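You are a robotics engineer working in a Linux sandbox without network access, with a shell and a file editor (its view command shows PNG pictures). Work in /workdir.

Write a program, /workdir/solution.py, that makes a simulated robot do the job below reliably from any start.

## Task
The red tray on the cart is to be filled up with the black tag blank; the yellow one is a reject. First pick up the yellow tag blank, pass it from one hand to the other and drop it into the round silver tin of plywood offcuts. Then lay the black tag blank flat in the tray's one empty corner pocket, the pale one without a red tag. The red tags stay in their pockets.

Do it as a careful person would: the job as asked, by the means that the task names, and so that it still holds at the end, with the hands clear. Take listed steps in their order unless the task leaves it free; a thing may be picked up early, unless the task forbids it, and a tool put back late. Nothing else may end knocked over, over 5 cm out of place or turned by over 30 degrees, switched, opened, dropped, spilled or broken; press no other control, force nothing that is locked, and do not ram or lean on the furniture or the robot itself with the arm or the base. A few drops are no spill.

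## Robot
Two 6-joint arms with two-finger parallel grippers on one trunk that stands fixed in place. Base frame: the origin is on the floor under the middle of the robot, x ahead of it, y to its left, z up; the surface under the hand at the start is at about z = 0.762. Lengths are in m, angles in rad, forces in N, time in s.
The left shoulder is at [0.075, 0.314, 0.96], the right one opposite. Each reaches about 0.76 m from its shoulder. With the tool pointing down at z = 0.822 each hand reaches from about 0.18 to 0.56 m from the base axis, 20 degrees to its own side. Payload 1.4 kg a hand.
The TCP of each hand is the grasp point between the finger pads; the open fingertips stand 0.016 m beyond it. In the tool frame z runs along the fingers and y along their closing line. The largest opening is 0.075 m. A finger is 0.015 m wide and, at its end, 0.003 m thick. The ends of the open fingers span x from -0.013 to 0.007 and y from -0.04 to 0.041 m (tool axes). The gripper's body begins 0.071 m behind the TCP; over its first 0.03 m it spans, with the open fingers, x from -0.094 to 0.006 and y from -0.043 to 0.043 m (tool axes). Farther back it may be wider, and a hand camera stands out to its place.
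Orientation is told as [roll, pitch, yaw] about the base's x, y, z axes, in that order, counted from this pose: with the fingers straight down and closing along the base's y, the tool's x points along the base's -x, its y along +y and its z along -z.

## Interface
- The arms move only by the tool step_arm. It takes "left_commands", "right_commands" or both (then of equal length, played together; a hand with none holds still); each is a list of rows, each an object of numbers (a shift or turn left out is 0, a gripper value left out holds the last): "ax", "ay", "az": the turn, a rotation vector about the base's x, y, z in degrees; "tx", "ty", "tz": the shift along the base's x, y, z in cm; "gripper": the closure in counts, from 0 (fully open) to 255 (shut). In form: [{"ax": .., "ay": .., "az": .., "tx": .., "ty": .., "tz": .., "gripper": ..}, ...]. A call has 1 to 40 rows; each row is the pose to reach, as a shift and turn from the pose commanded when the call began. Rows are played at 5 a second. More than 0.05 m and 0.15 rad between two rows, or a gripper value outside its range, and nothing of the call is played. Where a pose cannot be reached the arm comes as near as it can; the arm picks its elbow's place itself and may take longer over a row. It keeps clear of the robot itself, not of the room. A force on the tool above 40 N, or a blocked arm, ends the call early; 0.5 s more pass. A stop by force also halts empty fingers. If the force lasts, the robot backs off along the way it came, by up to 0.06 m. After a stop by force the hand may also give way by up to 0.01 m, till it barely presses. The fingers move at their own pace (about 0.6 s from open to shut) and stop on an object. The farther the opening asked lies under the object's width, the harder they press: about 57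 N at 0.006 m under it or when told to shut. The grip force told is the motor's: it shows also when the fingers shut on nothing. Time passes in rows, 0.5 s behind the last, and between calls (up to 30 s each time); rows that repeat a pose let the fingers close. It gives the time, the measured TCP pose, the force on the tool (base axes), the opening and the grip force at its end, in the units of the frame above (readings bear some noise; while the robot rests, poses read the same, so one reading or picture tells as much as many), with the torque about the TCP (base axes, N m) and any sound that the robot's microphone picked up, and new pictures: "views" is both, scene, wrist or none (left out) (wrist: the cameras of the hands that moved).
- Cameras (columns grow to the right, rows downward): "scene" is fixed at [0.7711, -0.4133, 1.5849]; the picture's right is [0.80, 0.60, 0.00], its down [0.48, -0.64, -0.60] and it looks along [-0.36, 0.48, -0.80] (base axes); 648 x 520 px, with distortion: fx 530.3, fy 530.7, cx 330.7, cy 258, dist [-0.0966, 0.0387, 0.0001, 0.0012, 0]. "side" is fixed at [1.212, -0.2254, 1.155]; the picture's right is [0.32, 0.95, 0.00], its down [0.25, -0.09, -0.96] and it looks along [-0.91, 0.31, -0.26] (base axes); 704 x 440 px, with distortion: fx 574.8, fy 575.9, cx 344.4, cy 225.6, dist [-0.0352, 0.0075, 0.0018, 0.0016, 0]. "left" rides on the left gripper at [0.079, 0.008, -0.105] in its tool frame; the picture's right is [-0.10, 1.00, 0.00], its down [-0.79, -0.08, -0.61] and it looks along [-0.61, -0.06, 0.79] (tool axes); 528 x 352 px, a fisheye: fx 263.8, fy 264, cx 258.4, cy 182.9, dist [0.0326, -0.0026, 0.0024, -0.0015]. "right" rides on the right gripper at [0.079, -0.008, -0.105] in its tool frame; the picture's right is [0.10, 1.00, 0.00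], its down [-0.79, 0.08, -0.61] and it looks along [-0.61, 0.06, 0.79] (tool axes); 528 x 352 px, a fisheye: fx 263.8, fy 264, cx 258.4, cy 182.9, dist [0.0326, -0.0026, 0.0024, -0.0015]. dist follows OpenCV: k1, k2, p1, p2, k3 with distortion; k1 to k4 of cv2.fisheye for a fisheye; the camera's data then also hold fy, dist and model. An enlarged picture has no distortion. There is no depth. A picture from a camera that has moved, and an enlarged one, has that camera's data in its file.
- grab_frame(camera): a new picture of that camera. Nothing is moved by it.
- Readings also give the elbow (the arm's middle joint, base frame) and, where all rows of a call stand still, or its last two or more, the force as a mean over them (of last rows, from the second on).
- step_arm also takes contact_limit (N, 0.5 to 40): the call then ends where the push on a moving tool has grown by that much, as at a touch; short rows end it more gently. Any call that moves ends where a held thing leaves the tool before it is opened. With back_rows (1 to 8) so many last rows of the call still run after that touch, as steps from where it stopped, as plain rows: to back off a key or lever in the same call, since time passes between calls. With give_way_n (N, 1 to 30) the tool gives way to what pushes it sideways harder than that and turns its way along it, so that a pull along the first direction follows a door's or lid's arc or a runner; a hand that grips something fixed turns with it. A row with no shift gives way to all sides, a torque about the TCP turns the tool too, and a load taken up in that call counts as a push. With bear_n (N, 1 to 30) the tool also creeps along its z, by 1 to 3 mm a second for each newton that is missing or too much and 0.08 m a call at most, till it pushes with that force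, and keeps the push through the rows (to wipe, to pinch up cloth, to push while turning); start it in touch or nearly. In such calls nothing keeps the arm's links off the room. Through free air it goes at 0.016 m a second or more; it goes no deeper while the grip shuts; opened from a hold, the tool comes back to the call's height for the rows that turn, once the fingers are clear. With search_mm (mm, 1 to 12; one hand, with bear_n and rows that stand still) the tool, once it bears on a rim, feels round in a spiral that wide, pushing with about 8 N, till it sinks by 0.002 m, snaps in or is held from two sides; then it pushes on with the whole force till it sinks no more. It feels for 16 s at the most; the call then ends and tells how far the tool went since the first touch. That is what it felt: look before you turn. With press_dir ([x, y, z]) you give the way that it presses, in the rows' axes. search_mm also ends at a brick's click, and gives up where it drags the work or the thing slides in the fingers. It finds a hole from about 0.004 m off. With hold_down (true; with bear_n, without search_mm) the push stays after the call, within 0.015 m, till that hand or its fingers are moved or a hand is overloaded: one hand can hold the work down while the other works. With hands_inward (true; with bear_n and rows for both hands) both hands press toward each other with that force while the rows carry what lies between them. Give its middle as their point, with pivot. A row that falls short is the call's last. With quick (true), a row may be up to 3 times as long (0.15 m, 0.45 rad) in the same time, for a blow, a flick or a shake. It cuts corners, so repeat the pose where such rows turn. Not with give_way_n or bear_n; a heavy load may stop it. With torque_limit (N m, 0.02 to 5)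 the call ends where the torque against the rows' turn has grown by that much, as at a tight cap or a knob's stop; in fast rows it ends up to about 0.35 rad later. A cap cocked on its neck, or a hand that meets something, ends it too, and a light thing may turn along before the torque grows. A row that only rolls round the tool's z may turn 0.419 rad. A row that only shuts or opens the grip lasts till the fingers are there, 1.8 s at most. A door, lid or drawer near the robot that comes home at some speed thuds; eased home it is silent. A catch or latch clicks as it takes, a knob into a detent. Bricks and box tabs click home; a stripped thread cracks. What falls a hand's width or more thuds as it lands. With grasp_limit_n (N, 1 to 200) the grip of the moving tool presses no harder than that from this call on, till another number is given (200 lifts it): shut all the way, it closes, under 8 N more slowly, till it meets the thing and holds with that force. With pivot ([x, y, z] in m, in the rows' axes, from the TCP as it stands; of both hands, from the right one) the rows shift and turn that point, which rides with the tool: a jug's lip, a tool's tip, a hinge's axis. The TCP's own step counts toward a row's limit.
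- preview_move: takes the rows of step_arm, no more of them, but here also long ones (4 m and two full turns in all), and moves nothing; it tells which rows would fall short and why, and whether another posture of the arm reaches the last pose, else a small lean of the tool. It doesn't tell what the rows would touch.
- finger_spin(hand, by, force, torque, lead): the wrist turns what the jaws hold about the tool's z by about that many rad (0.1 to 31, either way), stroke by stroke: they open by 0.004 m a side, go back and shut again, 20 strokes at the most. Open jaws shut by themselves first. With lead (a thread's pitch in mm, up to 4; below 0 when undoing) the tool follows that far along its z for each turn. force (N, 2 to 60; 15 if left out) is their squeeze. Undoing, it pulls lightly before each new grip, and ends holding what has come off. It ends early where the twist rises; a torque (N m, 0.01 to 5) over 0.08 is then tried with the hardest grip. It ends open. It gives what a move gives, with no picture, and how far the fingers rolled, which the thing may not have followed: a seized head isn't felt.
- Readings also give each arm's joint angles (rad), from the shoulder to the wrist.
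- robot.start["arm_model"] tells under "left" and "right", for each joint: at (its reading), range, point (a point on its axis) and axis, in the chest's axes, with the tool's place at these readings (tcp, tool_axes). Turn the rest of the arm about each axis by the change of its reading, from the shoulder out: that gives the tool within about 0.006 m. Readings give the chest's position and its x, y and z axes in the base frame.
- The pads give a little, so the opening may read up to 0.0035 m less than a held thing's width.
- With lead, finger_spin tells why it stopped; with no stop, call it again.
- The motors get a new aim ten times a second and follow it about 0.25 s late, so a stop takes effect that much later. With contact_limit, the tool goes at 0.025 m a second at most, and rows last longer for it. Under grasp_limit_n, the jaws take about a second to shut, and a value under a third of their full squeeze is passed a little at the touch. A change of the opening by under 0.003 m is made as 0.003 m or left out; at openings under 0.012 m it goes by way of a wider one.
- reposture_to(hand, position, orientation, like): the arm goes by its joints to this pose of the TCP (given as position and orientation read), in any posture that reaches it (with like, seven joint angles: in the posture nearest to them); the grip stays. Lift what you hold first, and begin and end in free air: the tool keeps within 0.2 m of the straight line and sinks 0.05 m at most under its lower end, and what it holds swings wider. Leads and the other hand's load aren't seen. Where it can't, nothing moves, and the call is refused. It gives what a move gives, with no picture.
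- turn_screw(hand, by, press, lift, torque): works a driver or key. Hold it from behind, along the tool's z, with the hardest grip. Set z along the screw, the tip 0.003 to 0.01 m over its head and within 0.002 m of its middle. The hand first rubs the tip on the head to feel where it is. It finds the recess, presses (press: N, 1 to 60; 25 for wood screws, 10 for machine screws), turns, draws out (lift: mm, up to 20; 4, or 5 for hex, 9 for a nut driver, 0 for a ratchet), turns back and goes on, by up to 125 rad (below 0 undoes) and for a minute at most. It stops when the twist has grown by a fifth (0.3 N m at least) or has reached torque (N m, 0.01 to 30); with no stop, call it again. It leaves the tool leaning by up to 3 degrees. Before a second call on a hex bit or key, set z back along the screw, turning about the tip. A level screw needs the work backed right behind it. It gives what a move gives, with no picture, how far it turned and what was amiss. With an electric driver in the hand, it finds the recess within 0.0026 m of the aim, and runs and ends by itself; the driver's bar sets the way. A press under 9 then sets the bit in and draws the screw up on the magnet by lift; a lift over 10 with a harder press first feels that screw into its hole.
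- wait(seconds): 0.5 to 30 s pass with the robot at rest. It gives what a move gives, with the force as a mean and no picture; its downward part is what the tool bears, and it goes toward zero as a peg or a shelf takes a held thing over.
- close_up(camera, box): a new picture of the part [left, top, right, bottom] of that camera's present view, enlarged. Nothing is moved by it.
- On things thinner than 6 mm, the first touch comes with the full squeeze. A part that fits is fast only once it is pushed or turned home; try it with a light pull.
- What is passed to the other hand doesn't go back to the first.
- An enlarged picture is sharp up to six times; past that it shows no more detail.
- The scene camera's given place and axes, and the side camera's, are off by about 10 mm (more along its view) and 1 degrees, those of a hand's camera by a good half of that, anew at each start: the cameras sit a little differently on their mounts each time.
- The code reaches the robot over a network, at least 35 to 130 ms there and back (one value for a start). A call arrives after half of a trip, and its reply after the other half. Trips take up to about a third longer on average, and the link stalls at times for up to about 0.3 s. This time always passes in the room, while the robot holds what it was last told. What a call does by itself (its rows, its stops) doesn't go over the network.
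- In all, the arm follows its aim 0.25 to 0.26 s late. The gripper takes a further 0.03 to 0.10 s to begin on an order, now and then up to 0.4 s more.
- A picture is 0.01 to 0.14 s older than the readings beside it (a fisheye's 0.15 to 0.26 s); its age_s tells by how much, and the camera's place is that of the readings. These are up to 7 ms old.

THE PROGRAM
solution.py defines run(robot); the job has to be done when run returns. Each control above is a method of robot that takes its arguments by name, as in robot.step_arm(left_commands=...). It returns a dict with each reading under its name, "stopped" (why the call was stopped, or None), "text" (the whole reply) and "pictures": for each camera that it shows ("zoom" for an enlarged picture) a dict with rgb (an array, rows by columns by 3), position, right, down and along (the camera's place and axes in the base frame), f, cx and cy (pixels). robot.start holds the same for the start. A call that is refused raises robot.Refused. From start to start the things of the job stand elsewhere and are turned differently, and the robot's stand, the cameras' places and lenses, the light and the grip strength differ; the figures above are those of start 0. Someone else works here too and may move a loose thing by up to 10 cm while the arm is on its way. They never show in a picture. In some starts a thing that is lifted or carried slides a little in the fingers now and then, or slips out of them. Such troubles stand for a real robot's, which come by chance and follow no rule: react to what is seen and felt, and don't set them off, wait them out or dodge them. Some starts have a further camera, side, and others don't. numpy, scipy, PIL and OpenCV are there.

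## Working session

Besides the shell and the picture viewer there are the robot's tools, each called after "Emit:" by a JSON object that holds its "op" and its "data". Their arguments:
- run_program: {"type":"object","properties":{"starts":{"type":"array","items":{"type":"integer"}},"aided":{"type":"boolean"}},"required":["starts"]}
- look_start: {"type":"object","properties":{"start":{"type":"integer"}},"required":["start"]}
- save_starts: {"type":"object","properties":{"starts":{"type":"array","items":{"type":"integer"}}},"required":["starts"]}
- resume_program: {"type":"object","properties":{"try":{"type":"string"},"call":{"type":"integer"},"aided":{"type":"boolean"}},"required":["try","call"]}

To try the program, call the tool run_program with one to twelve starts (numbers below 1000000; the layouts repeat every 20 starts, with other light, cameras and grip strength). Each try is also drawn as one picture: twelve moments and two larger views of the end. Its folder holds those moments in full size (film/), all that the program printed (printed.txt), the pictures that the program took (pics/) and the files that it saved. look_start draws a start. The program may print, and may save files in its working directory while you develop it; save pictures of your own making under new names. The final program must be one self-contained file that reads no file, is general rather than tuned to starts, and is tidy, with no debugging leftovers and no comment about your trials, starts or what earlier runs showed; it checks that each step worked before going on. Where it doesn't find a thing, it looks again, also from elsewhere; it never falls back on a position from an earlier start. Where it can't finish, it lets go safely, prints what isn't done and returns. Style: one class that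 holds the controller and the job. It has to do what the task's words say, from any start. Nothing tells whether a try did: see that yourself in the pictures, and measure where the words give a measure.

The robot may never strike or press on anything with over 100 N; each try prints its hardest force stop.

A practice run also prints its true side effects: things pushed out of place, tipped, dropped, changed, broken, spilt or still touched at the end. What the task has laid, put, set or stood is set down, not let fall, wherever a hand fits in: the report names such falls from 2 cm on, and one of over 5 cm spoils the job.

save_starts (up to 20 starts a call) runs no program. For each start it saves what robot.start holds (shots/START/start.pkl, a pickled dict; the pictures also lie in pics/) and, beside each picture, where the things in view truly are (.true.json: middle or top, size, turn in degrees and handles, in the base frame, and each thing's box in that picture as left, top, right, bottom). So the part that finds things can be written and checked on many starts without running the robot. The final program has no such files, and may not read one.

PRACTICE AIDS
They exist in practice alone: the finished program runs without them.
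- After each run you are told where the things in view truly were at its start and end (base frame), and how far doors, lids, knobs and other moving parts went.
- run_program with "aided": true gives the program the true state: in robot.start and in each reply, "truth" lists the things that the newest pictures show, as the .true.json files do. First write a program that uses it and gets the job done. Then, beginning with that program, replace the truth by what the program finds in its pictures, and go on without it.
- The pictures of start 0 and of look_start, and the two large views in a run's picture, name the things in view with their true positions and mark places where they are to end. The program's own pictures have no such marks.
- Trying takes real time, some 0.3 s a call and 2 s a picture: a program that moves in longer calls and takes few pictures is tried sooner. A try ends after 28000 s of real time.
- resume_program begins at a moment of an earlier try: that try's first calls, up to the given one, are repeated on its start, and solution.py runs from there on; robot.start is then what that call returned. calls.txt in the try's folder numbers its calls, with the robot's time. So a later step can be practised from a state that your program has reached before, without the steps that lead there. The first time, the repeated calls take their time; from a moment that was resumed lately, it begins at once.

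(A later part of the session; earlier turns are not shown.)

View /workdir/runs/002_start1/film.png

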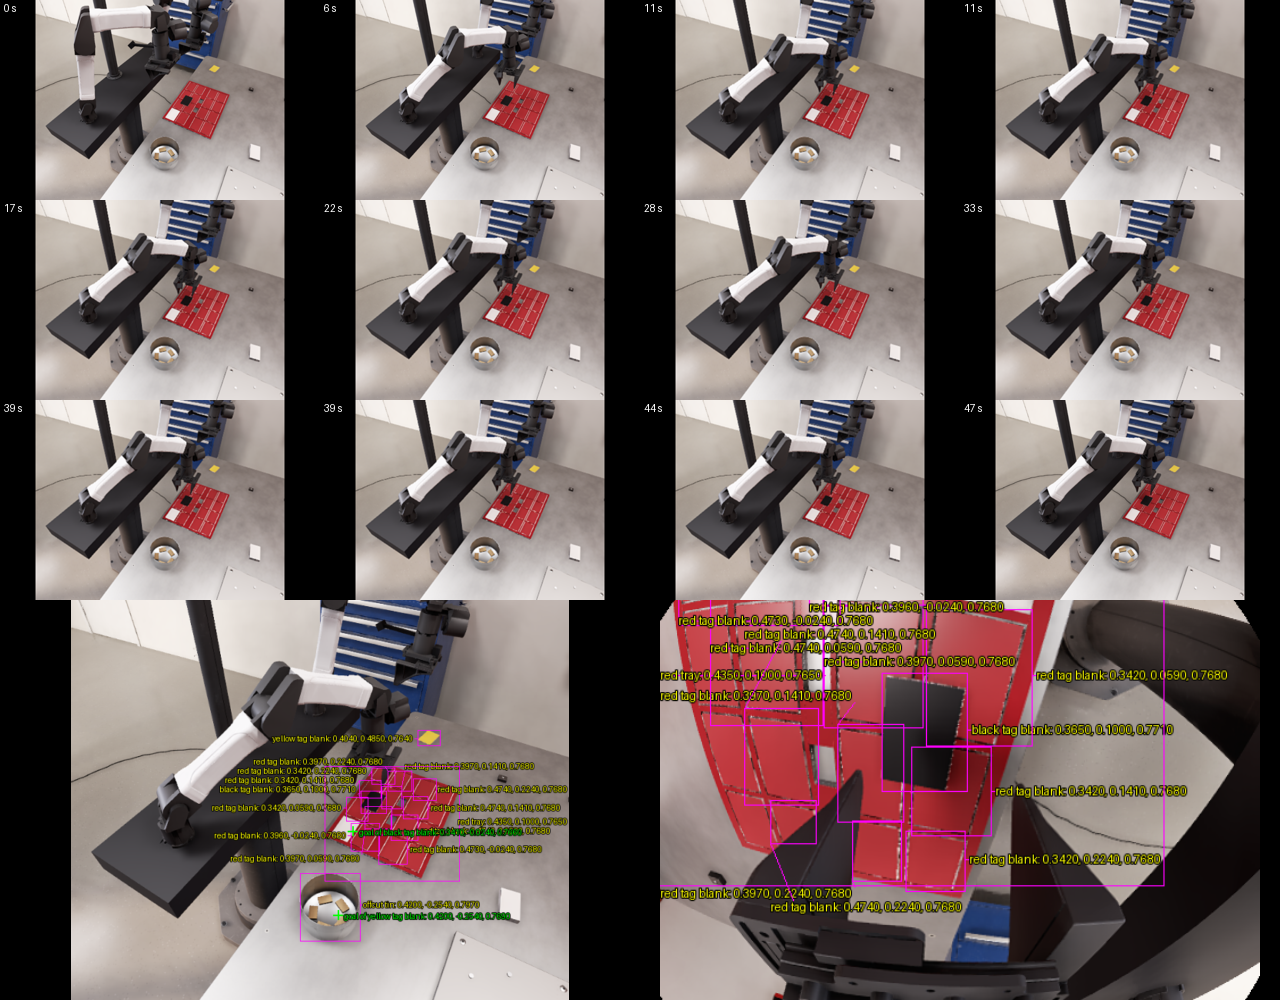

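```bash
cd /workdir
python3 - <<'E'
import cv2,numpy as np
ims=[cv2.imread(f'/workdir/runs/002_start1/pics/00{i}_zoom.png') for i in (6,7,8,9)]
print([i.shape for i in ims])
cv2.imwrite('/workdir/dev/v.png',np.hstack(ims[:3]))
E
cat > dev/kin.py <<'E'
import numpy as np,pickle
from scipy.spatial.transform import Rotation as Rot
from scipy.optimize import least_squares
R0=np.diag([-1.,1,-1])
def rpy(r,p,y): return Rot.from_euler('xyz',[r,p,y]).as_matrix()@R0
def D(r,p,y): return rpy(*np.radians([r,p,y]))
def rv(w):
    a=np.linalg.norm(w)
    if a<1e-12: return np.eye(3)
    k=w/a;K=np.array([[0,-k[2],k[1]],[k[2],0,-k[0]],[-k[1],k[0],0]])
    return np.eye(3)+np.sin(a)*K+(1-np.cos(a))*K@K
class Arm:
    def __init__(s,start,h):
        m=start['arm_model'][h];I=[0,1,3,4,5,6]
        s.at=np.array(m['at'])[I];s.rng=np.array(m['range'])[I]
        c=np.array(start['chest position'])
        s.pt=np.array(m['point'])[I]+c;s.ax=np.array(m['axis'])[I];s.ax/=np.linalg.norm(s.ax,axis=1)[:,None]
        s.tcp=np.array(m['tcp'])+c;s.R=np.array(m['tool_axes']).T
    def fk(s,q,full=False):
        R=np.eye(3);t=np.zeros(3);P=[];A=[]
        for i in range(6):
            P.append(R@s.pt[i]+t);A.append(R@s.ax[i])
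            Q=rv(s.ax[i]*(q[i]-s.at[i]))
            t=t+R@(s.pt[i]-Q@s.pt[i]);R=R@Q
        if full: return R@s.tcp+t,R@s.R,np.array(P),np.array(A)
        return R@s.tcp+t,R@s.R
    def ik(s,p,R,q=None,it=40):
        if q is None:
            b=np.arctan2(p[1]-s.pt[0][1],p[0]-s.pt[0][0])*s.ax[0][2]
            yaw=np.arctan2(-R[1,0],-R[0,0])
            q=np.array([b,0.8,1.1,1.2,1.57,np.clip(b-yaw*s.ax[0][2],-2,2)])
        q=q.copy()
        for k in range(it):
            p0,Rr,P,A=s.fk(q,True)
            e=np.r_[p-p0,0.2*Rot.from_matrix(R@Rr.T).as_rotvec()]
            if np.linalg.norm(e)<1e-5:break
            J=np.vstack([np.cross(A,p0-P).T,0.2*A.T])
            dq=np.linalg.solve(J.T@J+1e-5*np.eye(6),J.T@e)
            q=q+dq*min(1,0.4/np.abs(dq).max())
            q[2]=max(q[2],0.0)
        return q,np.linalg.norm(e),np.minimum(q-s.rng[:,0],s.rng[:,1]-q)
E
cat > dev/reach.py <<'E'
from kin import *
import json,glob
np.set_printoptions(precision=2,suppress=True,linewidth=200)
st=pickle.load(open('../shots/0/start.pkl','rb'))
A={h:Arm(st,h) for h in('left','right')}
print(A['right'].fk(np.array([0.906, 1.037,  0.539, 1.532, 1.571, -0.654])))
def things(s):
    T={}
    for f in glob.glob(f'../shots/{s}/pics/*.true.json'):
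        for t in json.load(open(f))['things']: T[t['name']]=t
    return T
if __name__=='__main__':
  for s in range(20):
    T=things(s)
    b=np.array(T['black tag blank']['centre']);p=np.array(T['red tray corner pocket']['top'])
    out=f'{s} b{b[:2]} p{p[:2]}'
    for h in A:
        for yaw in (90,-90):
            ok=[]
            for lean in range(-45,46,5):
                R=rv(np.array([np.radians(lean),0,0]))@D(0,0,yaw)
                g=True
                for c in (b,p):
                    for dz in (0,0.02):
                        tip=np.array([c[0],c[1],0.769+dz])
                        q,e,m=A[h].ik(tip-R[:,2]*0.016,R)
                        if e>1e-3 or m.min()<0.03 or m[2]<0.3: g=False
                if g: ok.append(lean)
            if ok: out+=f' | {h} {yaw}: {min(ok)}..{max(ok)}'
    print(out)
E
cd dev; python3 reach.py
```

```text
[(528, 528, 3), (528, 528, 3), (528, 528, 3), (442, 704, 3)]
(array([0.37, 0.05, 0.91]), array([[-0.01, -1.  ,  0.02],
       [-1.  ,  0.01,  0.03],
       [-0.03, -0.02, -1.  ]]))
0 b[0.45 0.14] p[0.43 0.02] | left 90: -45..-30 | left -90: -45..10 | right 90: 30..45
1 b[0.36 0.1 ] p[ 0.34 -0.02] | left -90: -45..15 | right 90: 5..45
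2 b[ 0.4  -0.03] p[ 0.38 -0.15] | left -90: -45..-20 | right 90: -15..45 | right -90: 30..45
3 b[0.45 0.26] p[0.43 0.13] | left 90: -45..15 | left -90: -45..35
4 b[0.45 0.22] p[0.43 0.09] | left 90: -45..5 | left -90: -45..25 | right 90: 45..45
5 b[0.44 0.05] p[ 0.41 -0.07] | left -90: -45..-10 | right 90: 10..45
6 b[0.39 0.05] p[ 0.36 -0.07] | left -90: -45..0 | right 90: 0..45
7 b[0.45 0.14] p[0.43 0.01] | left 90: -45..-30 | left -90: -45..10 | right 90: 30..45
8 b[0.38 0.1 ] p[ 0.36 -0.02] | left -90: -45..10 | right 90: 10..45
9 b[0.45 0.1 ] p[ 0.43 -0.02] | left -90: -45..0 | right 90: 20..45
10 b[ 0.45 -0.11] p[ 0.43 -0.24] | left -90: -45..-45 | right 90: -25..45 | right -90: -10..45
11 b[ 0.45 -0.06] p[ 0.43 -0.18] | left -90: -45..-35 | right 90: -15..45 | right -90: 5..45
12 b[ 0.45 -0.03] p[ 0.43 -0.15] | left -90: -45..-30 | right 90: -5..45 | right -90: 15..45
13 b[0.45 0.25] p[0.43 0.12] | left 90: -45..10 | left -90: -45..35
14 b[0.45 0.17] p[0.43 0.04] | left 90: -45..-15 | left -90: -45..15 | right 90: 35..45
15 b[0.41 0.1 ] p[ 0.39 -0.02] | left -90: -45..10 | right 90: 15..45
16 b[ 0.45 -0.04] p[ 0.43 -0.17] | left -90: -45..-30 | right 90: -10..45 | right -90: 10..45
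17 b[0.5  0.28] p[0.48 0.16] | left 90: -45..25 | left -90: -45..30
18 b[0.4  0.21] p[0.38 0.09] | left 90: -45..-5 | left -90: -45..35 | right 90: 35..45
19 b[ 0.55 -0.01] p[ 0.53 -0.14] | right 90: 30..45 | right -90: 10..45
```

View /workdir/dev/v.png

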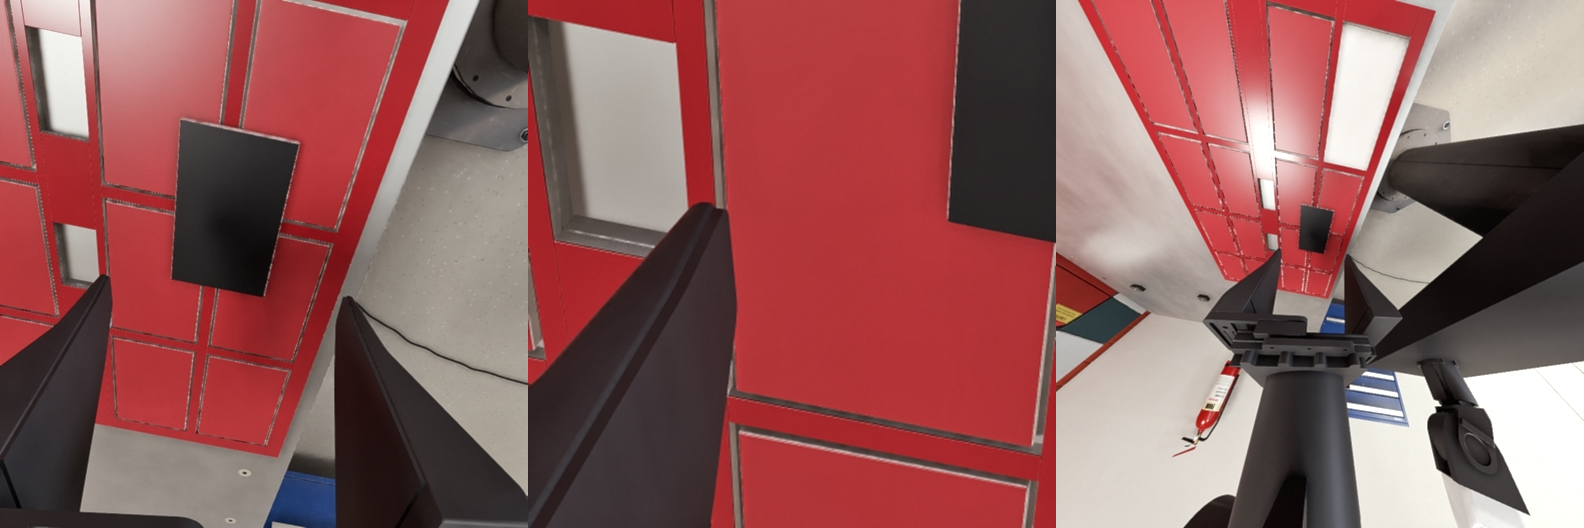

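```bash
cd /workdir; cat > dev/base.py <<'E'
import numpy as np, pickle, os, time
from kin import *
I6=[0,1,3,4,5,6]
np.set_printoptions(precision=3,suppress=True,linewidth=200)
def lg(R): return Rot.from_matrix(R).as_rotvec()
def project(pic,P):
    P=np.atleast_2d(P)-pic['position'];X=np.c_[P@pic['right'],P@pic['down'],P@pic['along']]
    if pic.get('model')=='fisheye':
        r=np.hypot(X[:,0],X[:,1]);t=np.arctan2(r,X[:,2]);k=pic['dist']
        s=t*(1+k[0]*t**2+k[1]*t**4+k[2]*t**6+k[3]*t**8)/r;x,y=X[:,0]*s,X[:,1]*s
    else:
        x,y=X[:,0]/X[:,2],X[:,1]/X[:,2]
        if 'dist' in pic:
            k=pic['dist'];r2=x*x+y*y;s=1+k[0]*r2+k[1]*r2*r2;x,y=x*s,y*s
    return np.c_[x*pic['f']+pic['cx'],y*pic.get('fy',pic['f'])+pic['cy']]
class B:
    def __init__(s,robot):
        s.r=robot; s.last=robot.start; s.log=[('start',robot.start)]
        s.A={h:Arm(robot.start,h) for h in('left','right')}
        s.qc={h:s.q(h) for h in s.A}; s.cmd={h:s.A[h].fk(s.qc[h]) for h in s.A}
    def q(s,h): return np.array(s.last[h+'_joint angles'])[I6]
    def rec(s,tag,x):
        if 'left_position' in x: s.last=x
        else: x.update({k:v for k,v in s.last.items() if k.startswith(('left_','right_'))})
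        x['qc']={h:s.qc[h].copy() for h in s.qc}
        s.log.append((tag,x))
        return x
    def pose(s,h):
        return np.array(s.last[h+'_position']), rpy(*s.last[h+'_orientation'])
    def play(s,h,poses,g=None,tag='mv',**k):
        p0,Rr=s.cmd[h];rows=[]
        for p,R in poses:
            a=np.degrees(lg(R@Rr.T));t=(p-p0)*100
            row=dict(ax=a[0],ay=a[1],az=a[2],tx=t[0],ty=t[1],tz=t[2])
            if g is not None: row['gripper']=g
            rows.append({a:float(b) for a,b in row.items()})
        x=s.r.step_arm(**{h+'_commands':rows},**k)
        s.cmd[h]=poses[-1];s.qc[h]=s.A[h].ik(*poses[-1],s.qc[h])[0]
        return s.rec(tag,x)
    def toq(s,h,q,hold=0,step=0.07,**k):
        q0=s.qc[h];n=int(max(1,np.ceil(np.linalg.norm(q-q0)/step)))
        return s.play(h,[s.A[h].fk(q0+(q-q0)*i/n) for i in list(range(1,n+1))+[n]*hold],**k)
    def to(s,h,p,R,**k):
        q,e,m=s.A[h].ik(np.array(p),R)
        assert e<1e-3 and m.min()>0,(q,e,m)
        return s.toq(h,q,**k)
    def line(s,h,p,R=None,step=0.02,hold=0,**k):
        p0,Rr=s.cmd[h]
        if R is None:R=Rr
        w=lg(R@Rr.T);n=int(max(1,np.ceil(np.linalg.norm(p-p0)/step),np.ceil(np.linalg.norm(w)/0.1)))
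        return s.play(h,[(p0+(p-p0)*i/n,rv(w*i/n)@Rr) for i in list(range(1,n+1))+[n]*hold],**k)
    def zoom(s,cam,box,tag='zoom'):
        return s.rec(tag,s.r.close_up(camera=cam,box=[int(v) for v in box]))
    def zoom_at(s,cam,P,r,tag='zoom'):
        u,v=project(s.r.start['pictures'][cam],P)[0]
        return s.zoom(cam,[u-r,v-r,u+r,v+r],tag)
    def save(s):
        pickle.dump(s.log,open('log.pkl','wb'))
E
cat > solution.py <<'E'
import sys; sys.path.insert(0,'/workdir/dev')
from base import *
def run(robot):
    b=B(robot);h='left'
    try:
        b.to(h,[0.45,0.22,0.87],D(0,0,-90))
        b.zoom_at('side',b.pose(h)[0],50,'fing')
        b.zoom_at('side',b.pose(h)[0]+[0,0,0.07],130,'fing')
        b.to(h,[0.45,0.22,0.87],D(0,0,0))
        b.zoom_at('side',b.pose(h)[0],50,'fing')
        b.to(h,[0.45,0.22,0.83],D(0,0,-90))
        for j in range(6):
            for sg,n in ((1,6),(-1,12),(1,8)):
                for i in range(n):
                    q=b.qc[h].copy();q[j]+=sg*0.004
                    b.toq(h,q,tag=f'j{j}')
        rng=np.random.default_rng(0)
        for i in range(24):
            while True:
                p=np.array([0.46,0.2,0.85])+rng.uniform(-1,1,3)*[0.05,0.09,0.025]
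                R=D(*rng.uniform(-12,12,2),rng.uniform(-130,60) if i>11 else -90)
                q,e,m=b.A[h].ik(p,R)
                if e<1e-3 and m.min()>0.05 and m[2]>0.3:break
            b.toq(h,q,hold=2)
            b.zoom(h,[120,10,400,250],'cal')
        for g in (0,60,120,180,255):
            b.toq(h,b.qc[h],g=g,hold=4)
            b.zoom(h,[170,80,350,240],'tips')
    finally:
        b.save()
E
```

```text
(no output)
```

Emit:
{"op": "run_program", "data": {"starts": [3], "aided": true}}

```text
start 3: the program crashed; ended at 217 s after 209 calls; force stops 0; side effects: none; picture: runs/003_start3/film.png
truly, at the start (base frame, m): yellow tag blank middle [0.334, 0.525, 0.764], turned -118.0 degrees; offcut tin middle [0.428, -0.069, 0.797], turned -174.0 degrees; black tag blank middle [0.45, 0.255, 0.771], turned -90.0 degrees; red tray corner pocket top [0.426, 0.131, 0.766], turned -90.0 degrees; plywood offcut middle [0.421, -0.102, 0.769], turned -12.0 degrees; plywood offcut middle [0.394, -0.072, 0.769], turned -84.0 degrees; plywood offcut middle [0.453, -0.046, 0.769], turned 132.0 degrees; plywood offcut middle [0.414, -0.038, 0.769], turned -156.0 degrees; red tag blank middle [0.427, 0.379, 0.768], turned -90.0 degrees; red tag blank middle [0.426, 0.296, 0.768], turned -90.0 degrees; red tag blank middle [0.427, 0.214, 0.768], turned -90.0 degrees; red tag blank middle [0.481, 0.379, 0.768], turned -90.0 degrees; red tag blank middle [0.482, 0.296, 0.768], turned -90.0 degrees; red tag blank middle [0.481, 0.214, 0.768], turned -90.0 degrees; red tray middle [0.52, 0.255, 0.765], turned -90.0 degrees; red tag blank middle [0.558, 0.379, 0.768], turned -90.0 degrees
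truly, at the end (base frame, m): yellow tag blank middle [0.334, 0.525, 0.764], turned -118.0 degrees; offcut tin middle [0.428, -0.069, 0.797], turned -174.0 degrees; black tag blank middle [0.45, 0.255, 0.771], turned -90.0 degrees; red tray corner pocket top [0.426, 0.131, 0.766], turned -90.0 degrees; red tag blank middle [0.427, 0.214, 0.768], turned -90.0 degrees; red tag blank middle [0.481, 0.214, 0.768], turned -90.0 degrees; red tag blank middle [0.426, 0.296, 0.768], turned -90.0 degrees; red tag blank middle [0.482, 0.296, 0.768], turned -90.0 degrees; red tray middle [0.52, 0.255, 0.765], turned -90.0 degrees; red tag blank middle [0.482, 0.131, 0.768], turned -90.0 degrees; red tag blank middle [0.558, 0.214, 0.768], turned -90.0 degrees; red tag blank middle [0.427, 0.379, 0.768], turned -90.0 degrees; red tag blank middle [0.559, 0.296, 0.768], turned -90.0 degrees; red tag blank middle [0.481, 0.379, 0.768], turned -90.0 degrees; red tag blank middle [0.559, 0.131, 0.768], turned -90.0 degrees; red tag blank middle [0.614, 0.214, 0.768], turned -90.0 degrees
Traceback (most recent call last):
  File "solution.py", line 24, in run
    b.toq(h,q,hold=2)
    ~~~~~^^^^^^^^^^^^
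  File "/workdir/dev/base.py", line 42, in toq
    return s.play(h,[s.A[h].fk(q0+(q-q0)*i/n) for i in list(range(1,n+1))+[n]*hold],**k)
           ~~~~~~^^^^^^^^^^^^^^^^^^^^^^^^^^^^^^^^^^^^^^^^^^^^^^^^^^^^^^^^^^^^^^^^^^^^^^^
  File "/workdir/dev/base.py", line 37, in play
    x=s.r.step_arm(**{h+'_commands':rows},**k)
Refused: the rows must be a list of 1 to 40 entries
```

```bash
cd /workdir/dev; cat > an1.py <<'E'
from base import *
import cv2
L=pickle.load(open('../runs/003_start3/log.pkl','rb'))
for j in range(6):
    X=[x for t,x in L if t==f'j{j}']
    qc=np.array([x['qc']['left'] for x in X]);q=np.array([np.array(x['left_joint angles'])[I6] for x in X])
    print(j,'cmd ',np.round((qc[:,j]-qc[0,j])*1000).astype(int))
    print(j,'read',np.round((q[:,j]-qc[0,j])*1000).astype(int))
    print('   others range',np.round((q.max(0)-q.min(0))*1000))
ims=[cv2.resize(x['pictures']['zoom']['rgb'][:,:,::-1],(704,442)) if 0 else x['pictures']['zoom']['rgb'][:,:,::-1] for t,x in L if t=='fing']
print([i.shape for i in ims])
cv2.imwrite('v.png',np.hstack([i[:,100:620] for i in ims]))
print(len([1 for t,x in L if t=='cal']))
E
python3 an1.py
```

```text
0 cmd  [  0   4   8  12  16  20  16  12   8   4   0  -4  -8 -12 -16 -20 -24 -28 -24 -20 -16 -12  -8  -4   0   4]
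0 read [ -3   0   6   7  13  18  14  14  13  11   6   2  -3  -7 -12 -15 -19 -22 -22 -19 -17 -17 -12  -7  -3   0]
   others range [40.  4.  2.  2.  2.  7.]
1 cmd  [  0   4   8  12  16  20  16  12   8   4   0  -4  -8 -12 -16 -20 -24 -28 -24 -20 -16 -12  -8  -4   0   4]
1 read [10 10 12 12 12 12 12 12 10 10 12 10 10  5  0 -2 -7 -9 -7 -7 -9 -7 -7 -7 -7 -5]
   others range [ 4. 21.  7. 10.  4.  2.]
2 cmd  [  0   4   8  12  16  20  16  12   8   4   0  -4  -8 -12 -16 -20 -24 -28 -24 -20 -16 -12  -8  -4   0   4]
2 read [ -3  -3   2   7  11  11  11  11   6   6  -6  -6 -12 -17 -22 -24 -24 -24 -24 -22 -22 -19 -12 -12  -8  -5]
   others range [ 2.  7. 35. 14.  2.  4.]
3 cmd  [  0   4   8  12  16  20  16  12   8   4   0  -4  -8 -12 -16 -20 -24 -28 -24 -20 -16 -12  -8  -4   0   4]
3 read [  0   5   5  10  15  17  19  15  13  15   1   1   1 -13 -13 -13 -21 -21 -23 -23 -11 -13 -11   0   0   0]
   others range [ 4.  1.  7. 42.  2.  2.]
4 cmd  [  0   4   8  12  16  20  16  12   8   4   0  -4  -8 -12 -16 -20 -24 -28 -24 -20 -16 -12  -8  -4   0   4]
4 read [ -2  -2   5   5  10  15  13  13  10  10   3   3  -4  -4  -9 -15 -15 -22 -22 -20 -20 -15 -15  -9  -9  -2]
   others range [ 6.  0.  2.  7. 37.  4.]
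5 cmd  [  0   4   8  12  16  20  16  12   8   4   0  -4  -8 -12 -16 -20 -24 -28 -24 -20 -16 -12  -8  -4   0   4]
5 read [ -5   4   2   8   8  15  15  15   9   9   6   1   2   2 -12 -12 -12 -26 -26 -24 -20 -20 -15 -13 -13 -10]
   others range [ 4.  0.  0.  7.  3. 41.]
[(442, 704, 3), (442, 704, 3), (442, 704, 3)]
23
```

View /workdir/dev/v.png

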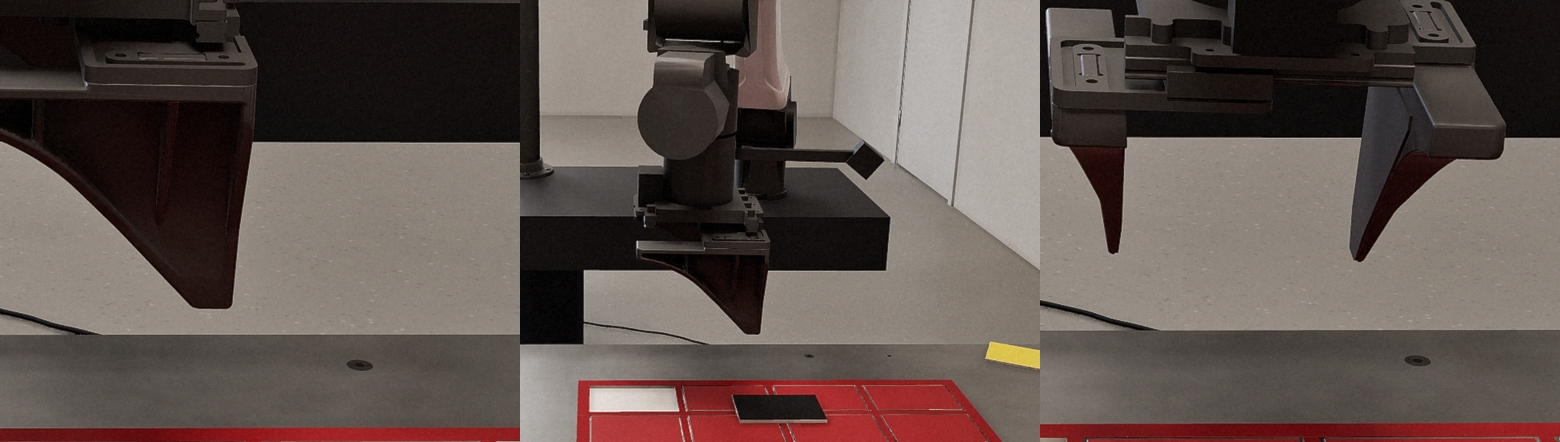

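```bash
cd /workdir/dev
cat > vis.py <<'E'
from base import *
import cv2
from scipy.ndimage import map_coordinates
def rect(cx,cy,w,h,z=0,hole=False):
    c=np.array([[-1,-1],[1,-1],[1,1],[-1,1]])*[w/2,h/2]+[cx,cy]
    if hole:c=c[::-1]
    return np.c_[c,np.full(4,z)]
def samples(polys,step=0.003,margin=0.002):
    P=[];N=[];K=[]
    for k,c in enumerate(polys):
        for i,(a,b) in enumerate(zip(c,np.roll(c,-1,0))):
            L=np.linalg.norm(b-a);d=(b-a)/L
            t=np.linspace(margin,L-margin,max(2,int(L/step)))
            P.append(a+t[:,None]*d);N.append(np.tile([d[1],-d[0],0],(len(t),1)));K+=[4*k+i]*len(t)
    return np.vstack(P),np.vstack(N),np.array(K)
def camT(pic):
    T=np.eye(4);T[:3,:3]=np.c_[pic['right'],pic['down'],pic['along']];T[:3,3]=pic['position']
    u,_,v=np.linalg.svd(T[:3,:3]);T[:3,:3]=u@v
    return T
def pin(pic,X): return X[:,:2]/X[:,2:]*pic['f']+[pic['cx'],pic['cy']]
def tf(T,P): return P@T[:3,:3].T+T[:3,3]
def mk(R,p):
    T=np.eye(4);T[:3,:3]=R;T[:3,3]=p;return T
def find(F,pic,T,P,N,reach,thr):
    X=tf(T,P);u=pin(pic,X);tan=pin(pic,tf(T,P+1e-4*np.cross(N,[0,0,1])))-u;o=pin(pic,tf(T,P+1e-4*N))-u
    n=np.c_[tan[:,1],-tan[:,0]];n/=np.linalg.norm(n,axis=1)[:,None];sc=(n*o).sum(1);n*=np.sign(sc)[:,None];sc=np.abs(sc)*1e4
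    r=np.maximum(reach*sc,2);M=int(min(r.max(),80))+1;s=np.arange(-M,M+1,1.)
    G=u[:,None]+s[None,:,None]*n[:,None]
    pr=map_coordinates(F,[G[...,1],G[...,0]],order=1,cval=np.nan)
    g=np.nan_to_num(pr[:,:-2]-pr[:,2:]);s=s[1:-1]
    sco=g*np.clip(1-0.6*(s/r[:,None])**2,0,1)*(np.abs(s)<=r[:,None])
    sco[:,1:-1]*=(g[:,1:-1]>=g[:,:-2])&(g[:,1:-1]>=g[:,2:]);sco[:,[0,-1]]=0
    k=np.clip(sco.argmax(1),1,len(s)-2);i=np.arange(len(P));a,b,c=g[i,k-1],g[i,k],g[i,k+1]
    off=s[k]+np.clip(0.5*(a-c)/np.minimum(a-2*b+c,-1e-6),-1,1)
    ok=(sco[i,k]>thr)&(X[:,2]>0.02)
    return ok,u+off[:,None]*n,n,sc
def solve(pic,T,P,q,n,c,prior=None):
    for it in range(6):
        X=tf(T,P);r=((pin(pic,X)-q)*n).sum(1)
        g=np.c_[n,-(n*X[:,:2]).sum(1)/X[:,2]]*pic['f']/X[:,2:]
        m=X.mean(0);J=np.c_[g,np.cross(X-m,g)];w=1/(1+(r/c)**2)**2
        H=J.T@(J*w[:,None])+np.diag([1e2]*3+[1e1]*3);d=-np.linalg.solve(H,J.T@(w*r))
        Q=rv(d[3:]);T=mk(Q,m-Q@m+d[:3])@T
    return T,r
PX=[-.0935,-.0385,.0385,.0935];PY=[-.124,-.0413,.0413,.124]
def traypolys(PX=PX,PY=PY): return [rect(0,0,.257,.345)]+[rect(x,y,.049,.077,hole=True) for x in PX for y in PY]
def redness(rgb):
    a=rgb.astype(np.float32);return a[...,0]-a[...,1]
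def fit_tray(pic,T,polys,coarse=True):
    F=redness(pic['rgb'])
    if coarse:
        Fc=cv2.GaussianBlur(cv2.morphologyEx(F,cv2.MORPH_CLOSE,np.ones((11,11))),(0,0),1.5)
        P,N,K=samples(polys[:2])
        for reach in (.03,.02,.01,.005):
            ok,q,n,sc=find(Fc,pic,T,P,N,reach,8)
            T,r=solve(pic,T,P[ok],q[ok],n[ok],reach*np.median(sc[ok])*0.7)
    F=cv2.GaussianBlur(F,(0,0),0.7);P,N,K=samples(polys)
    for reach in (.004,.003,.002,.001,.001):
        ok,q,n,sc=find(F,pic,T,P,N,reach,8)
        T,r=solve(pic,T,P[ok],q[ok],n[ok],max(1,reach*np.median(sc[ok])*0.5))
    return T,r,K[ok],sc[ok]
def draw(pic,T,polys,im=None,col=(0,255,0)):
    if im is None: im=pic['rgb'][:,:,::-1].copy()
    P,N,K=samples(polys,0.004);X=tf(T,P)
    for u in pin(pic,X[X[:,2]>0.02]):
        if np.abs(u).max()<2000: cv2.circle(im,tuple(int(v*16) for v in u),8,col,-1,cv2.LINE_AA,4)
    return im
E
cat > an2.py <<'E'
from vis import *
L=pickle.load(open('../runs/003_start3/log.pkl','rb'))
Tt=mk(np.eye(3),[0.52,0.255,0.769]);ims=[];res={};out=[]
for t,x in L:
    if t!='cal':continue
    pic=x['pictures']['zoom'];C=camT(pic)
    T,r,K,sc=fit_tray(pic,np.linalg.inv(C)@Tt,traypolys())
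    Ct=Tt@np.linalg.inv(T)
    tool=mk(rpy(*x['left_orientation']),x['left_position']);tt=Ct@np.linalg.inv(C)@tool
    print(np.round(tool[:3,3],3),np.round(np.degrees(x['left_orientation'])),'dp',np.round((tt-tool)[:3,3]*1000,1),'dr',np.round(np.degrees(lg(tt[:3,:3]@tool[:3,:3].T)),2),len(r),np.round(np.median(np.abs(r)),2))
    for k in set(K): res.setdefault(k,[]).append(np.median(r[K==k]/sc[K==k])*1000)
    ims.append(draw(pic,T,traypolys()));out.append((x,Ct))
pickle.dump([({k:v for k,v in x.items() if k!='pictures'},camT(x['pictures']['zoom']),c) for x,c in out],open('cal3.pkl','wb'))
for k in range(17): print(k,[round(float(np.median(res.get(4*k+i,[np.nan]))),2) for i in range(4)])
cv2.imwrite('v.png',np.vstack([np.hstack(ims[0:3]),np.hstack(ims[14:17])]))
E
python3 an2.py
```

```text
[0.501 0.22  0.864] [  1.  10. -90.] dp [ 2.6 -3.4  3.4] dr [-0.46  1.4  -2.63] 758 0.41
[0.428 0.264 0.85 ] [ -6.  -1. -90.] dp [ 2.8 -5.   4.8] dr [-0.74  0.52 -2.88] 571 0.36
[0.41  0.133 0.86 ] [  3.   2. -90.] dp [ 2.3 -2.4  4.3] dr [ 0.13  1.15 -2.76] 372 0.27
[0.448 0.289 0.871] [  4.   4. -90.] dp [ 1.  -5.5  3.6] dr [-0.34  1.07 -2.96] 864 0.42
[0.478 0.183 0.834] [  5.   1. -90.] dp [ 1.9 -2.   4.8] dr [ 0.03  0.98 -2.77] 582 0.34
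[0.44  0.197 0.866] [ 10.  -3. -90.] dp [ 0.6 -4.2  4.8] dr [ 0.38  0.85 -3.09] 676 0.41
[0.468 0.169 0.858] [ -3.  -2. -90.] dp [  5.7 -15.6  -1.5] dr [ 2.63  2.88 -4.04] 350 0.7
[0.423 0.191 0.861] [ -7. -10. -90.] dp [ 2.8 -3.6  5.4] dr [-0.63  0.13 -2.89] 448 0.32
[0.45  0.146 0.832] [  2.  -5. -90.] dp [ 1.8 -1.4  4.9] dr [ 0.03  0.81 -2.78] 399 0.3
[0.477 0.145 0.875] [ -2.  -9. -90.] dp [  4.6 -16.5  -1.3] dr [ 2.92  2.59 -4.54] 319 0.37
[0.471 0.274 0.843] [ 10.  -0. -90.] dp [-14.8  -6.1   2.3] dr [-0.46 -1.64  0.88] 339 0.71
[0.45  0.223 0.867] [ 10.  -1. -90.] dp [ 0.8 -2.9  4.4] dr [ 0.23  0.93 -2.85] 765 0.42
[0.485 0.197 0.855] [ 6. -2.  9.] dp [3.9 0.9 5.6] dr [-0.53  0.85 -3.02] 969 0.46
[0.482 0.277 0.834] [ 5. 10. 53.] dp [3.1 3.7 5.2] dr [-1.2  -0.39 -2.87] 616 0.36
[0.411 0.265 0.871] [11. -7. 54.] dp [ 2.2 -7.7  6.7] dr [ 0.83  1.18 -2.21] 564 0.4
[0.5   0.257 0.852] [-7.  7. 45.] dp [2.  4.2 5.4] dr [-0.69 -0.27 -2.94] 854 0.4
[0.436 0.207 0.843] [ 10. -10.   9.] dp [2.9 3.  5.4] dr [-0.22  1.38 -2.66] 1001 0.59
[0.508 0.213 0.841] [ -6.  10. -87.] dp [ 3.6 -3.1  2.9] dr [-0.74  1.28 -2.41] 606 0.38
[0.423 0.164 0.85 ] [  1.   8. -24.] dp [7.2 1.3 3.7] dr [-0.88  0.76 -2.56] 527 0.42
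[0.438 0.184 0.86 ] [  3.  11. -59.] dp [ 5.5 -2.3  2.8] dr [-0.73  1.31 -2.42] 561 0.39
[0.464 0.216 0.862] [-8. -2. 42.] dp [0.8 3.9 5.3] dr [-0.1   0.29 -3.12] 1052 0.51
[0.414 0.259 0.843] [  7. -11. -60.] dp [ 2.1 -1.2  5.9] dr [ 0.18  0.45 -2.72] 773 0.48
[0.418 0.228 0.84 ] [   5.   10. -105.] dp [-0.1 -3.6  3.9] dr [ 0.1   1.32 -2.64] 501 0.33
0 [0.11, 0.16, 0.37, 0.1]
1 [0.38, 0.18, -0.04, 0.13]
2 [0.15, 0.23, 0.24, 0.15]
3 [0.14, 0.21, 0.19, 0.12]
4 [0.24, 0.2, 0.26, 0.13]
5 [0.49, 0.31, 0.67, 0.35]
6 [0.23, 0.24, 0.24, 0.22]
7 [0.16, 0.25, 0.15, 0.11]
8 [0.3, 0.37, 0.36, 0.09]
9 [0.45, 0.56, 0.47, 0.28]
10 [0.29, 0.45, 0.25, 0.24]
11 [0.36, 0.37, 0.17, 0.21]
12 [0.65, 0.92, 0.6, 0.27]
13 [0.61, 0.58, 0.57, 0.45]
14 [0.38, 1.43, 0.26, 0.34]
15 [0.61, 1.51, 0.48, 0.28]
16 [0.79, 1.55, 1.01, 0.38]
```

View /workdir/dev/v.png

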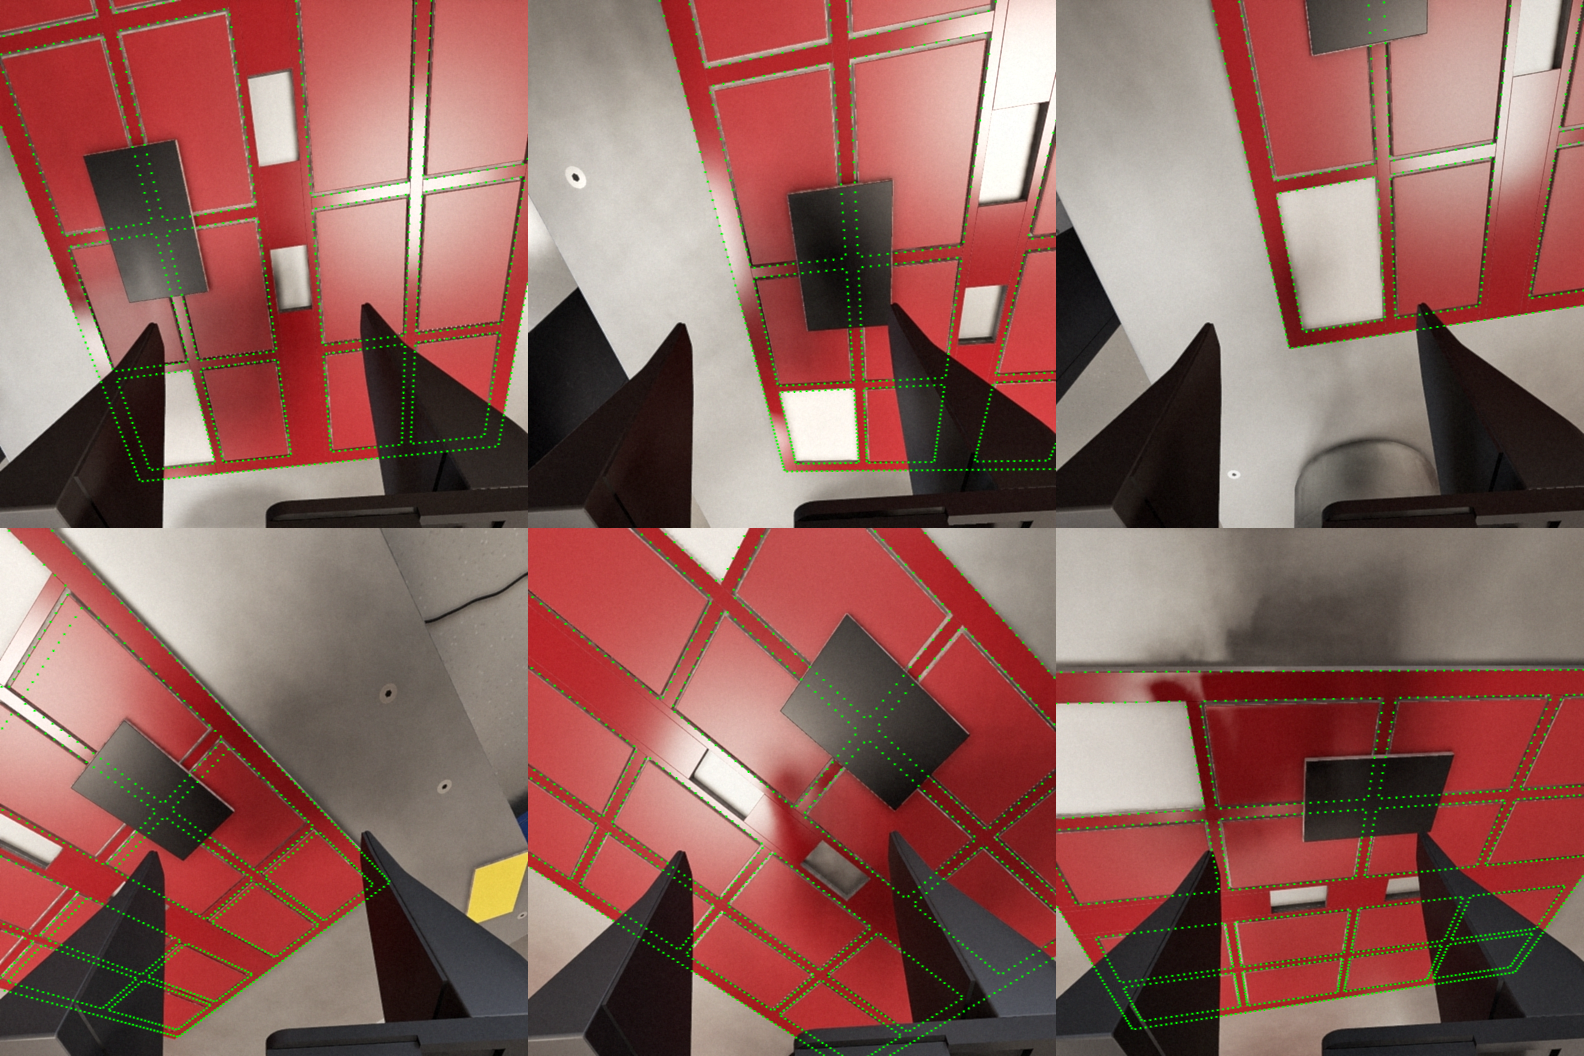

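```bash
cd /workdir
sed -i 's|n=int(max(1,np.ceil(np.linalg.norm(q-q0)/step)))|n=int(min(36,max(1,np.ceil(np.linalg.norm(q-q0)/step))))|' dev/base.py
cat > solution.py <<'E'
import sys; sys.path.insert(0,'/workdir/dev')
from base import *
def run(robot):
    b=B(robot)
    try:
      for h,sg in (('left',1),('right',-1)):
        b.to(h,[0.45,0.42*sg,0.90],D(0,0,0))
        for g in (0,100,255):
            b.toq(h,b.qc[h],g=g,hold=5)
            b.zoom(h,[170,110,350,250],'tips'+h)
        b.zoom(h,[235,130,285,180],'tipz'+h)
    finally:
        b.save()
E
```

```text
(no output)
```

Emit:
{"op": "run_program", "data": {"starts": [5,6]}}

```text
start 5: the program ran to its end; ended at 22 s after 16 calls; force stops 0; side effects: none; picture: runs/004_start5/film.png
truly, at the start (base frame, m): yellow tag blank middle [0.405, 0.453, 0.764], turned 163.0 degrees; offcut tin middle [0.445, -0.211, 0.797], turned 5.0 degrees; black tag blank middle [0.436, 0.05, 0.771], turned -90.0 degrees; red tray corner pocket top [0.412, -0.074, 0.766], turned -90.0 degrees; red tag blank middle [0.413, 0.174, 0.768], turned -90.0 degrees; red tag blank middle [0.413, 0.091, 0.768], turned -90.0 degrees; red tag blank middle [0.413, 0.009, 0.768], turned -90.0 degrees; red tag blank middle [0.468, 0.174, 0.768], turned -90.0 degrees; red tag blank middle [0.468, 0.091, 0.768], turned -90.0 degrees; plywood offcut middle [0.416, -0.194, 0.769], turned -121.0 degrees; red tag blank middle [0.467, -0.074, 0.768], turned -90.0 degrees; red tag blank middle [0.468, 0.009, 0.768], turned -90.0 degrees; plywood offcut middle [0.419, -0.233, 0.769], turned -49.0 degrees; red tray middle [0.506, 0.05, 0.765], turned -90.0 degrees; red tag blank middle [0.545, 0.174, 0.768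], turned -90.0 degrees; plywood offcut middle [0.479, -0.208, 0.769], turned 95.0 degrees
truly, at the end (base frame, m): yellow tag blank middle [0.405, 0.453, 0.764], turned 163.0 degrees; offcut tin middle [0.445, -0.211, 0.797], turned 5.0 degrees; black tag blank middle [0.436, 0.05, 0.771], turned -90.0 degrees; red tray corner pocket top [0.412, -0.074, 0.766], turned -90.0 degrees; plywood offcut middle [0.458, -0.242, 0.769], turned 23.0 degrees; plywood offcut middle [0.419, -0.233, 0.769], turned -49.0 degrees; plywood offcut middle [0.479, -0.208, 0.769], turned 95.0 degrees; plywood offcut middle [0.416, -0.194, 0.769], turned -121.0 degrees; red tag blank middle [0.468, 0.174, 0.768], turned -90.0 degrees; plywood offcut middle [0.453, -0.178, 0.769], turned 167.0 degrees; red tag blank middle [0.413, 0.174, 0.768], turned -90.0 degrees; red tag blank middle [0.545, 0.174, 0.768], turned -90.0 degrees; red tag blank middle [0.6, 0.174, 0.768], turned -90.0 degrees; red tag blank middle [0.468, 0.091, 0.768], turned -90.0 degrees; red tag blank middle [0.413, 0.091, 0.768], turned -90.0 degrees; red tag blank middle [0.545, 0.091, 0.768], turned -90.0 degrees

start 6: the program ran to its end; ended at 21 s after 16 calls; force stops 0; side effects: none; picture: runs/004_start6/film.png
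truly, at the start (base frame, m): yellow tag blank middle [0.369, 0.303, 0.764], turned 33.0 degrees; offcut tin middle [0.488, -0.297, 0.797], turned 160.0 degrees; black tag blank middle [0.388, 0.05, 0.771], turned -90.0 degrees; red tray corner pocket top [0.364, -0.074, 0.766], turned -90.0 degrees; red tag blank middle [0.365, 0.091, 0.768], turned -90.0 degrees; red tag blank middle [0.365, 0.009, 0.768], turned -90.0 degrees; red tag blank middle [0.365, 0.174, 0.768], turned -90.0 degrees; red tag blank middle [0.419, -0.074, 0.768], turned -90.0 degrees; red tag blank middle [0.42, 0.091, 0.768], turned -90.0 degrees; red tag blank middle [0.42, 0.009, 0.768], turned -90.0 degrees; red tag blank middle [0.42, 0.174, 0.768], turned -90.0 degrees; red tray middle [0.458, 0.05, 0.765], turned -90.0 degrees; plywood offcut middle [0.456, -0.286, 0.769], turned -110.0 degrees; red tag blank middle [0.496, -0.074, 0.768], turned -90.0 degrees; plywood offcut middle [0.489, -0.263, 0.769], turned 178.0 degrees; red tag blank middle [0.497, 0.091, 0.768], turned -90.0 degrees
truly, at the end (base frame, m): yellow tag blank middle [0.369, 0.303, 0.764], turned 33.0 degrees; offcut tin middle [0.488, -0.297, 0.797], turned 160.0 degrees; black tag blank middle [0.388, 0.05, 0.771], turned -90.0 degrees; red tray corner pocket top [0.364, -0.074, 0.766], turned -90.0 degrees; plywood offcut middle [0.467, -0.324, 0.769], turned -38.0 degrees; plywood offcut middle [0.507, -0.325, 0.769], turned 34.0 degrees; plywood offcut middle [0.456, -0.286, 0.769], turned -110.0 degrees; plywood offcut middle [0.521, -0.287, 0.769], turned 106.0 degrees; plywood offcut middle [0.489, -0.263, 0.769], turned 178.0 degrees; red tag blank middle [0.42, 0.174, 0.768], turned -90.0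 degrees; red tag blank middle [0.497, 0.174, 0.768], turned -90.0 degrees; red tag blank middle [0.365, 0.174, 0.768], turned -90.0 degrees; red tag blank middle [0.552, 0.174, 0.768], turned -90.0 degrees; red tag blank middle [0.42, 0.091, 0.768], turned -90.0 degrees; red tag blank middle [0.497, 0.091, 0.768], turned -90.0 degrees; red tag blank middle [0.365, 0.091, 0.768], turned -90.0 degrees
```

```bash
cd /workdir/dev; cat > an3.py <<'E'
from vis import *
rows=[]
for run,h in (('004_start5','left'),('004_start6','right')):
    L=pickle.load(open(f'../runs/{run}/log.pkl','rb'))
    X=[x for t,x in L if t in('tips'+h,'tipz'+h)]
    ims=[]
    for x in X:
        pic=x['pictures']['zoom'];im=pic['rgb'][:,:,::-1].copy()
        im=(255*(im/255.)**0.6).astype(np.uint8)
        tool=mk(rpy(*x[h+'_orientation']),x[h+'_position']);T=np.linalg.inv(camT(pic))@tool
        w=x[h+'_grip_width'];print(w,pic['f'],x[h+'_finger_force'])
        for u in pin(pic,tf(T,np.array([[a,s*w/2,0.016] for a in (-.005,0,.005) for s in(-1,1)]))): cv2.circle(im,tuple(int(v) for v in u),2,(0,255,0),-1)
        ims.append(im)
    print(np.linalg.inv(T))
    rows.append(np.hstack([ims[0],ims[2],ims[3]]))
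cv2.imwrite('v.png',np.vstack(rows))
E
python3 an3.py
```

```text
0.075 728.1 0.0
0.046 728.1 0.0
0.0 728.1 42.1
0.0 1969.7 42.1
[[-0.098 -0.787 -0.609  0.079]
 [ 0.995 -0.078 -0.059  0.008]
 [-0.001 -0.612  0.791 -0.104]
 [ 0.     0.     0.     1.   ]]
0.075 728.1 0.0
0.046 728.1 0.1
0.0 728.1 39.8
0.0 1969.7 39.8
[[ 0.098 -0.787 -0.609  0.08 ]
 [ 0.995  0.076  0.062 -0.008]
 [-0.003 -0.612  0.791 -0.105]
 [ 0.     0.     0.     1.   ]]
```

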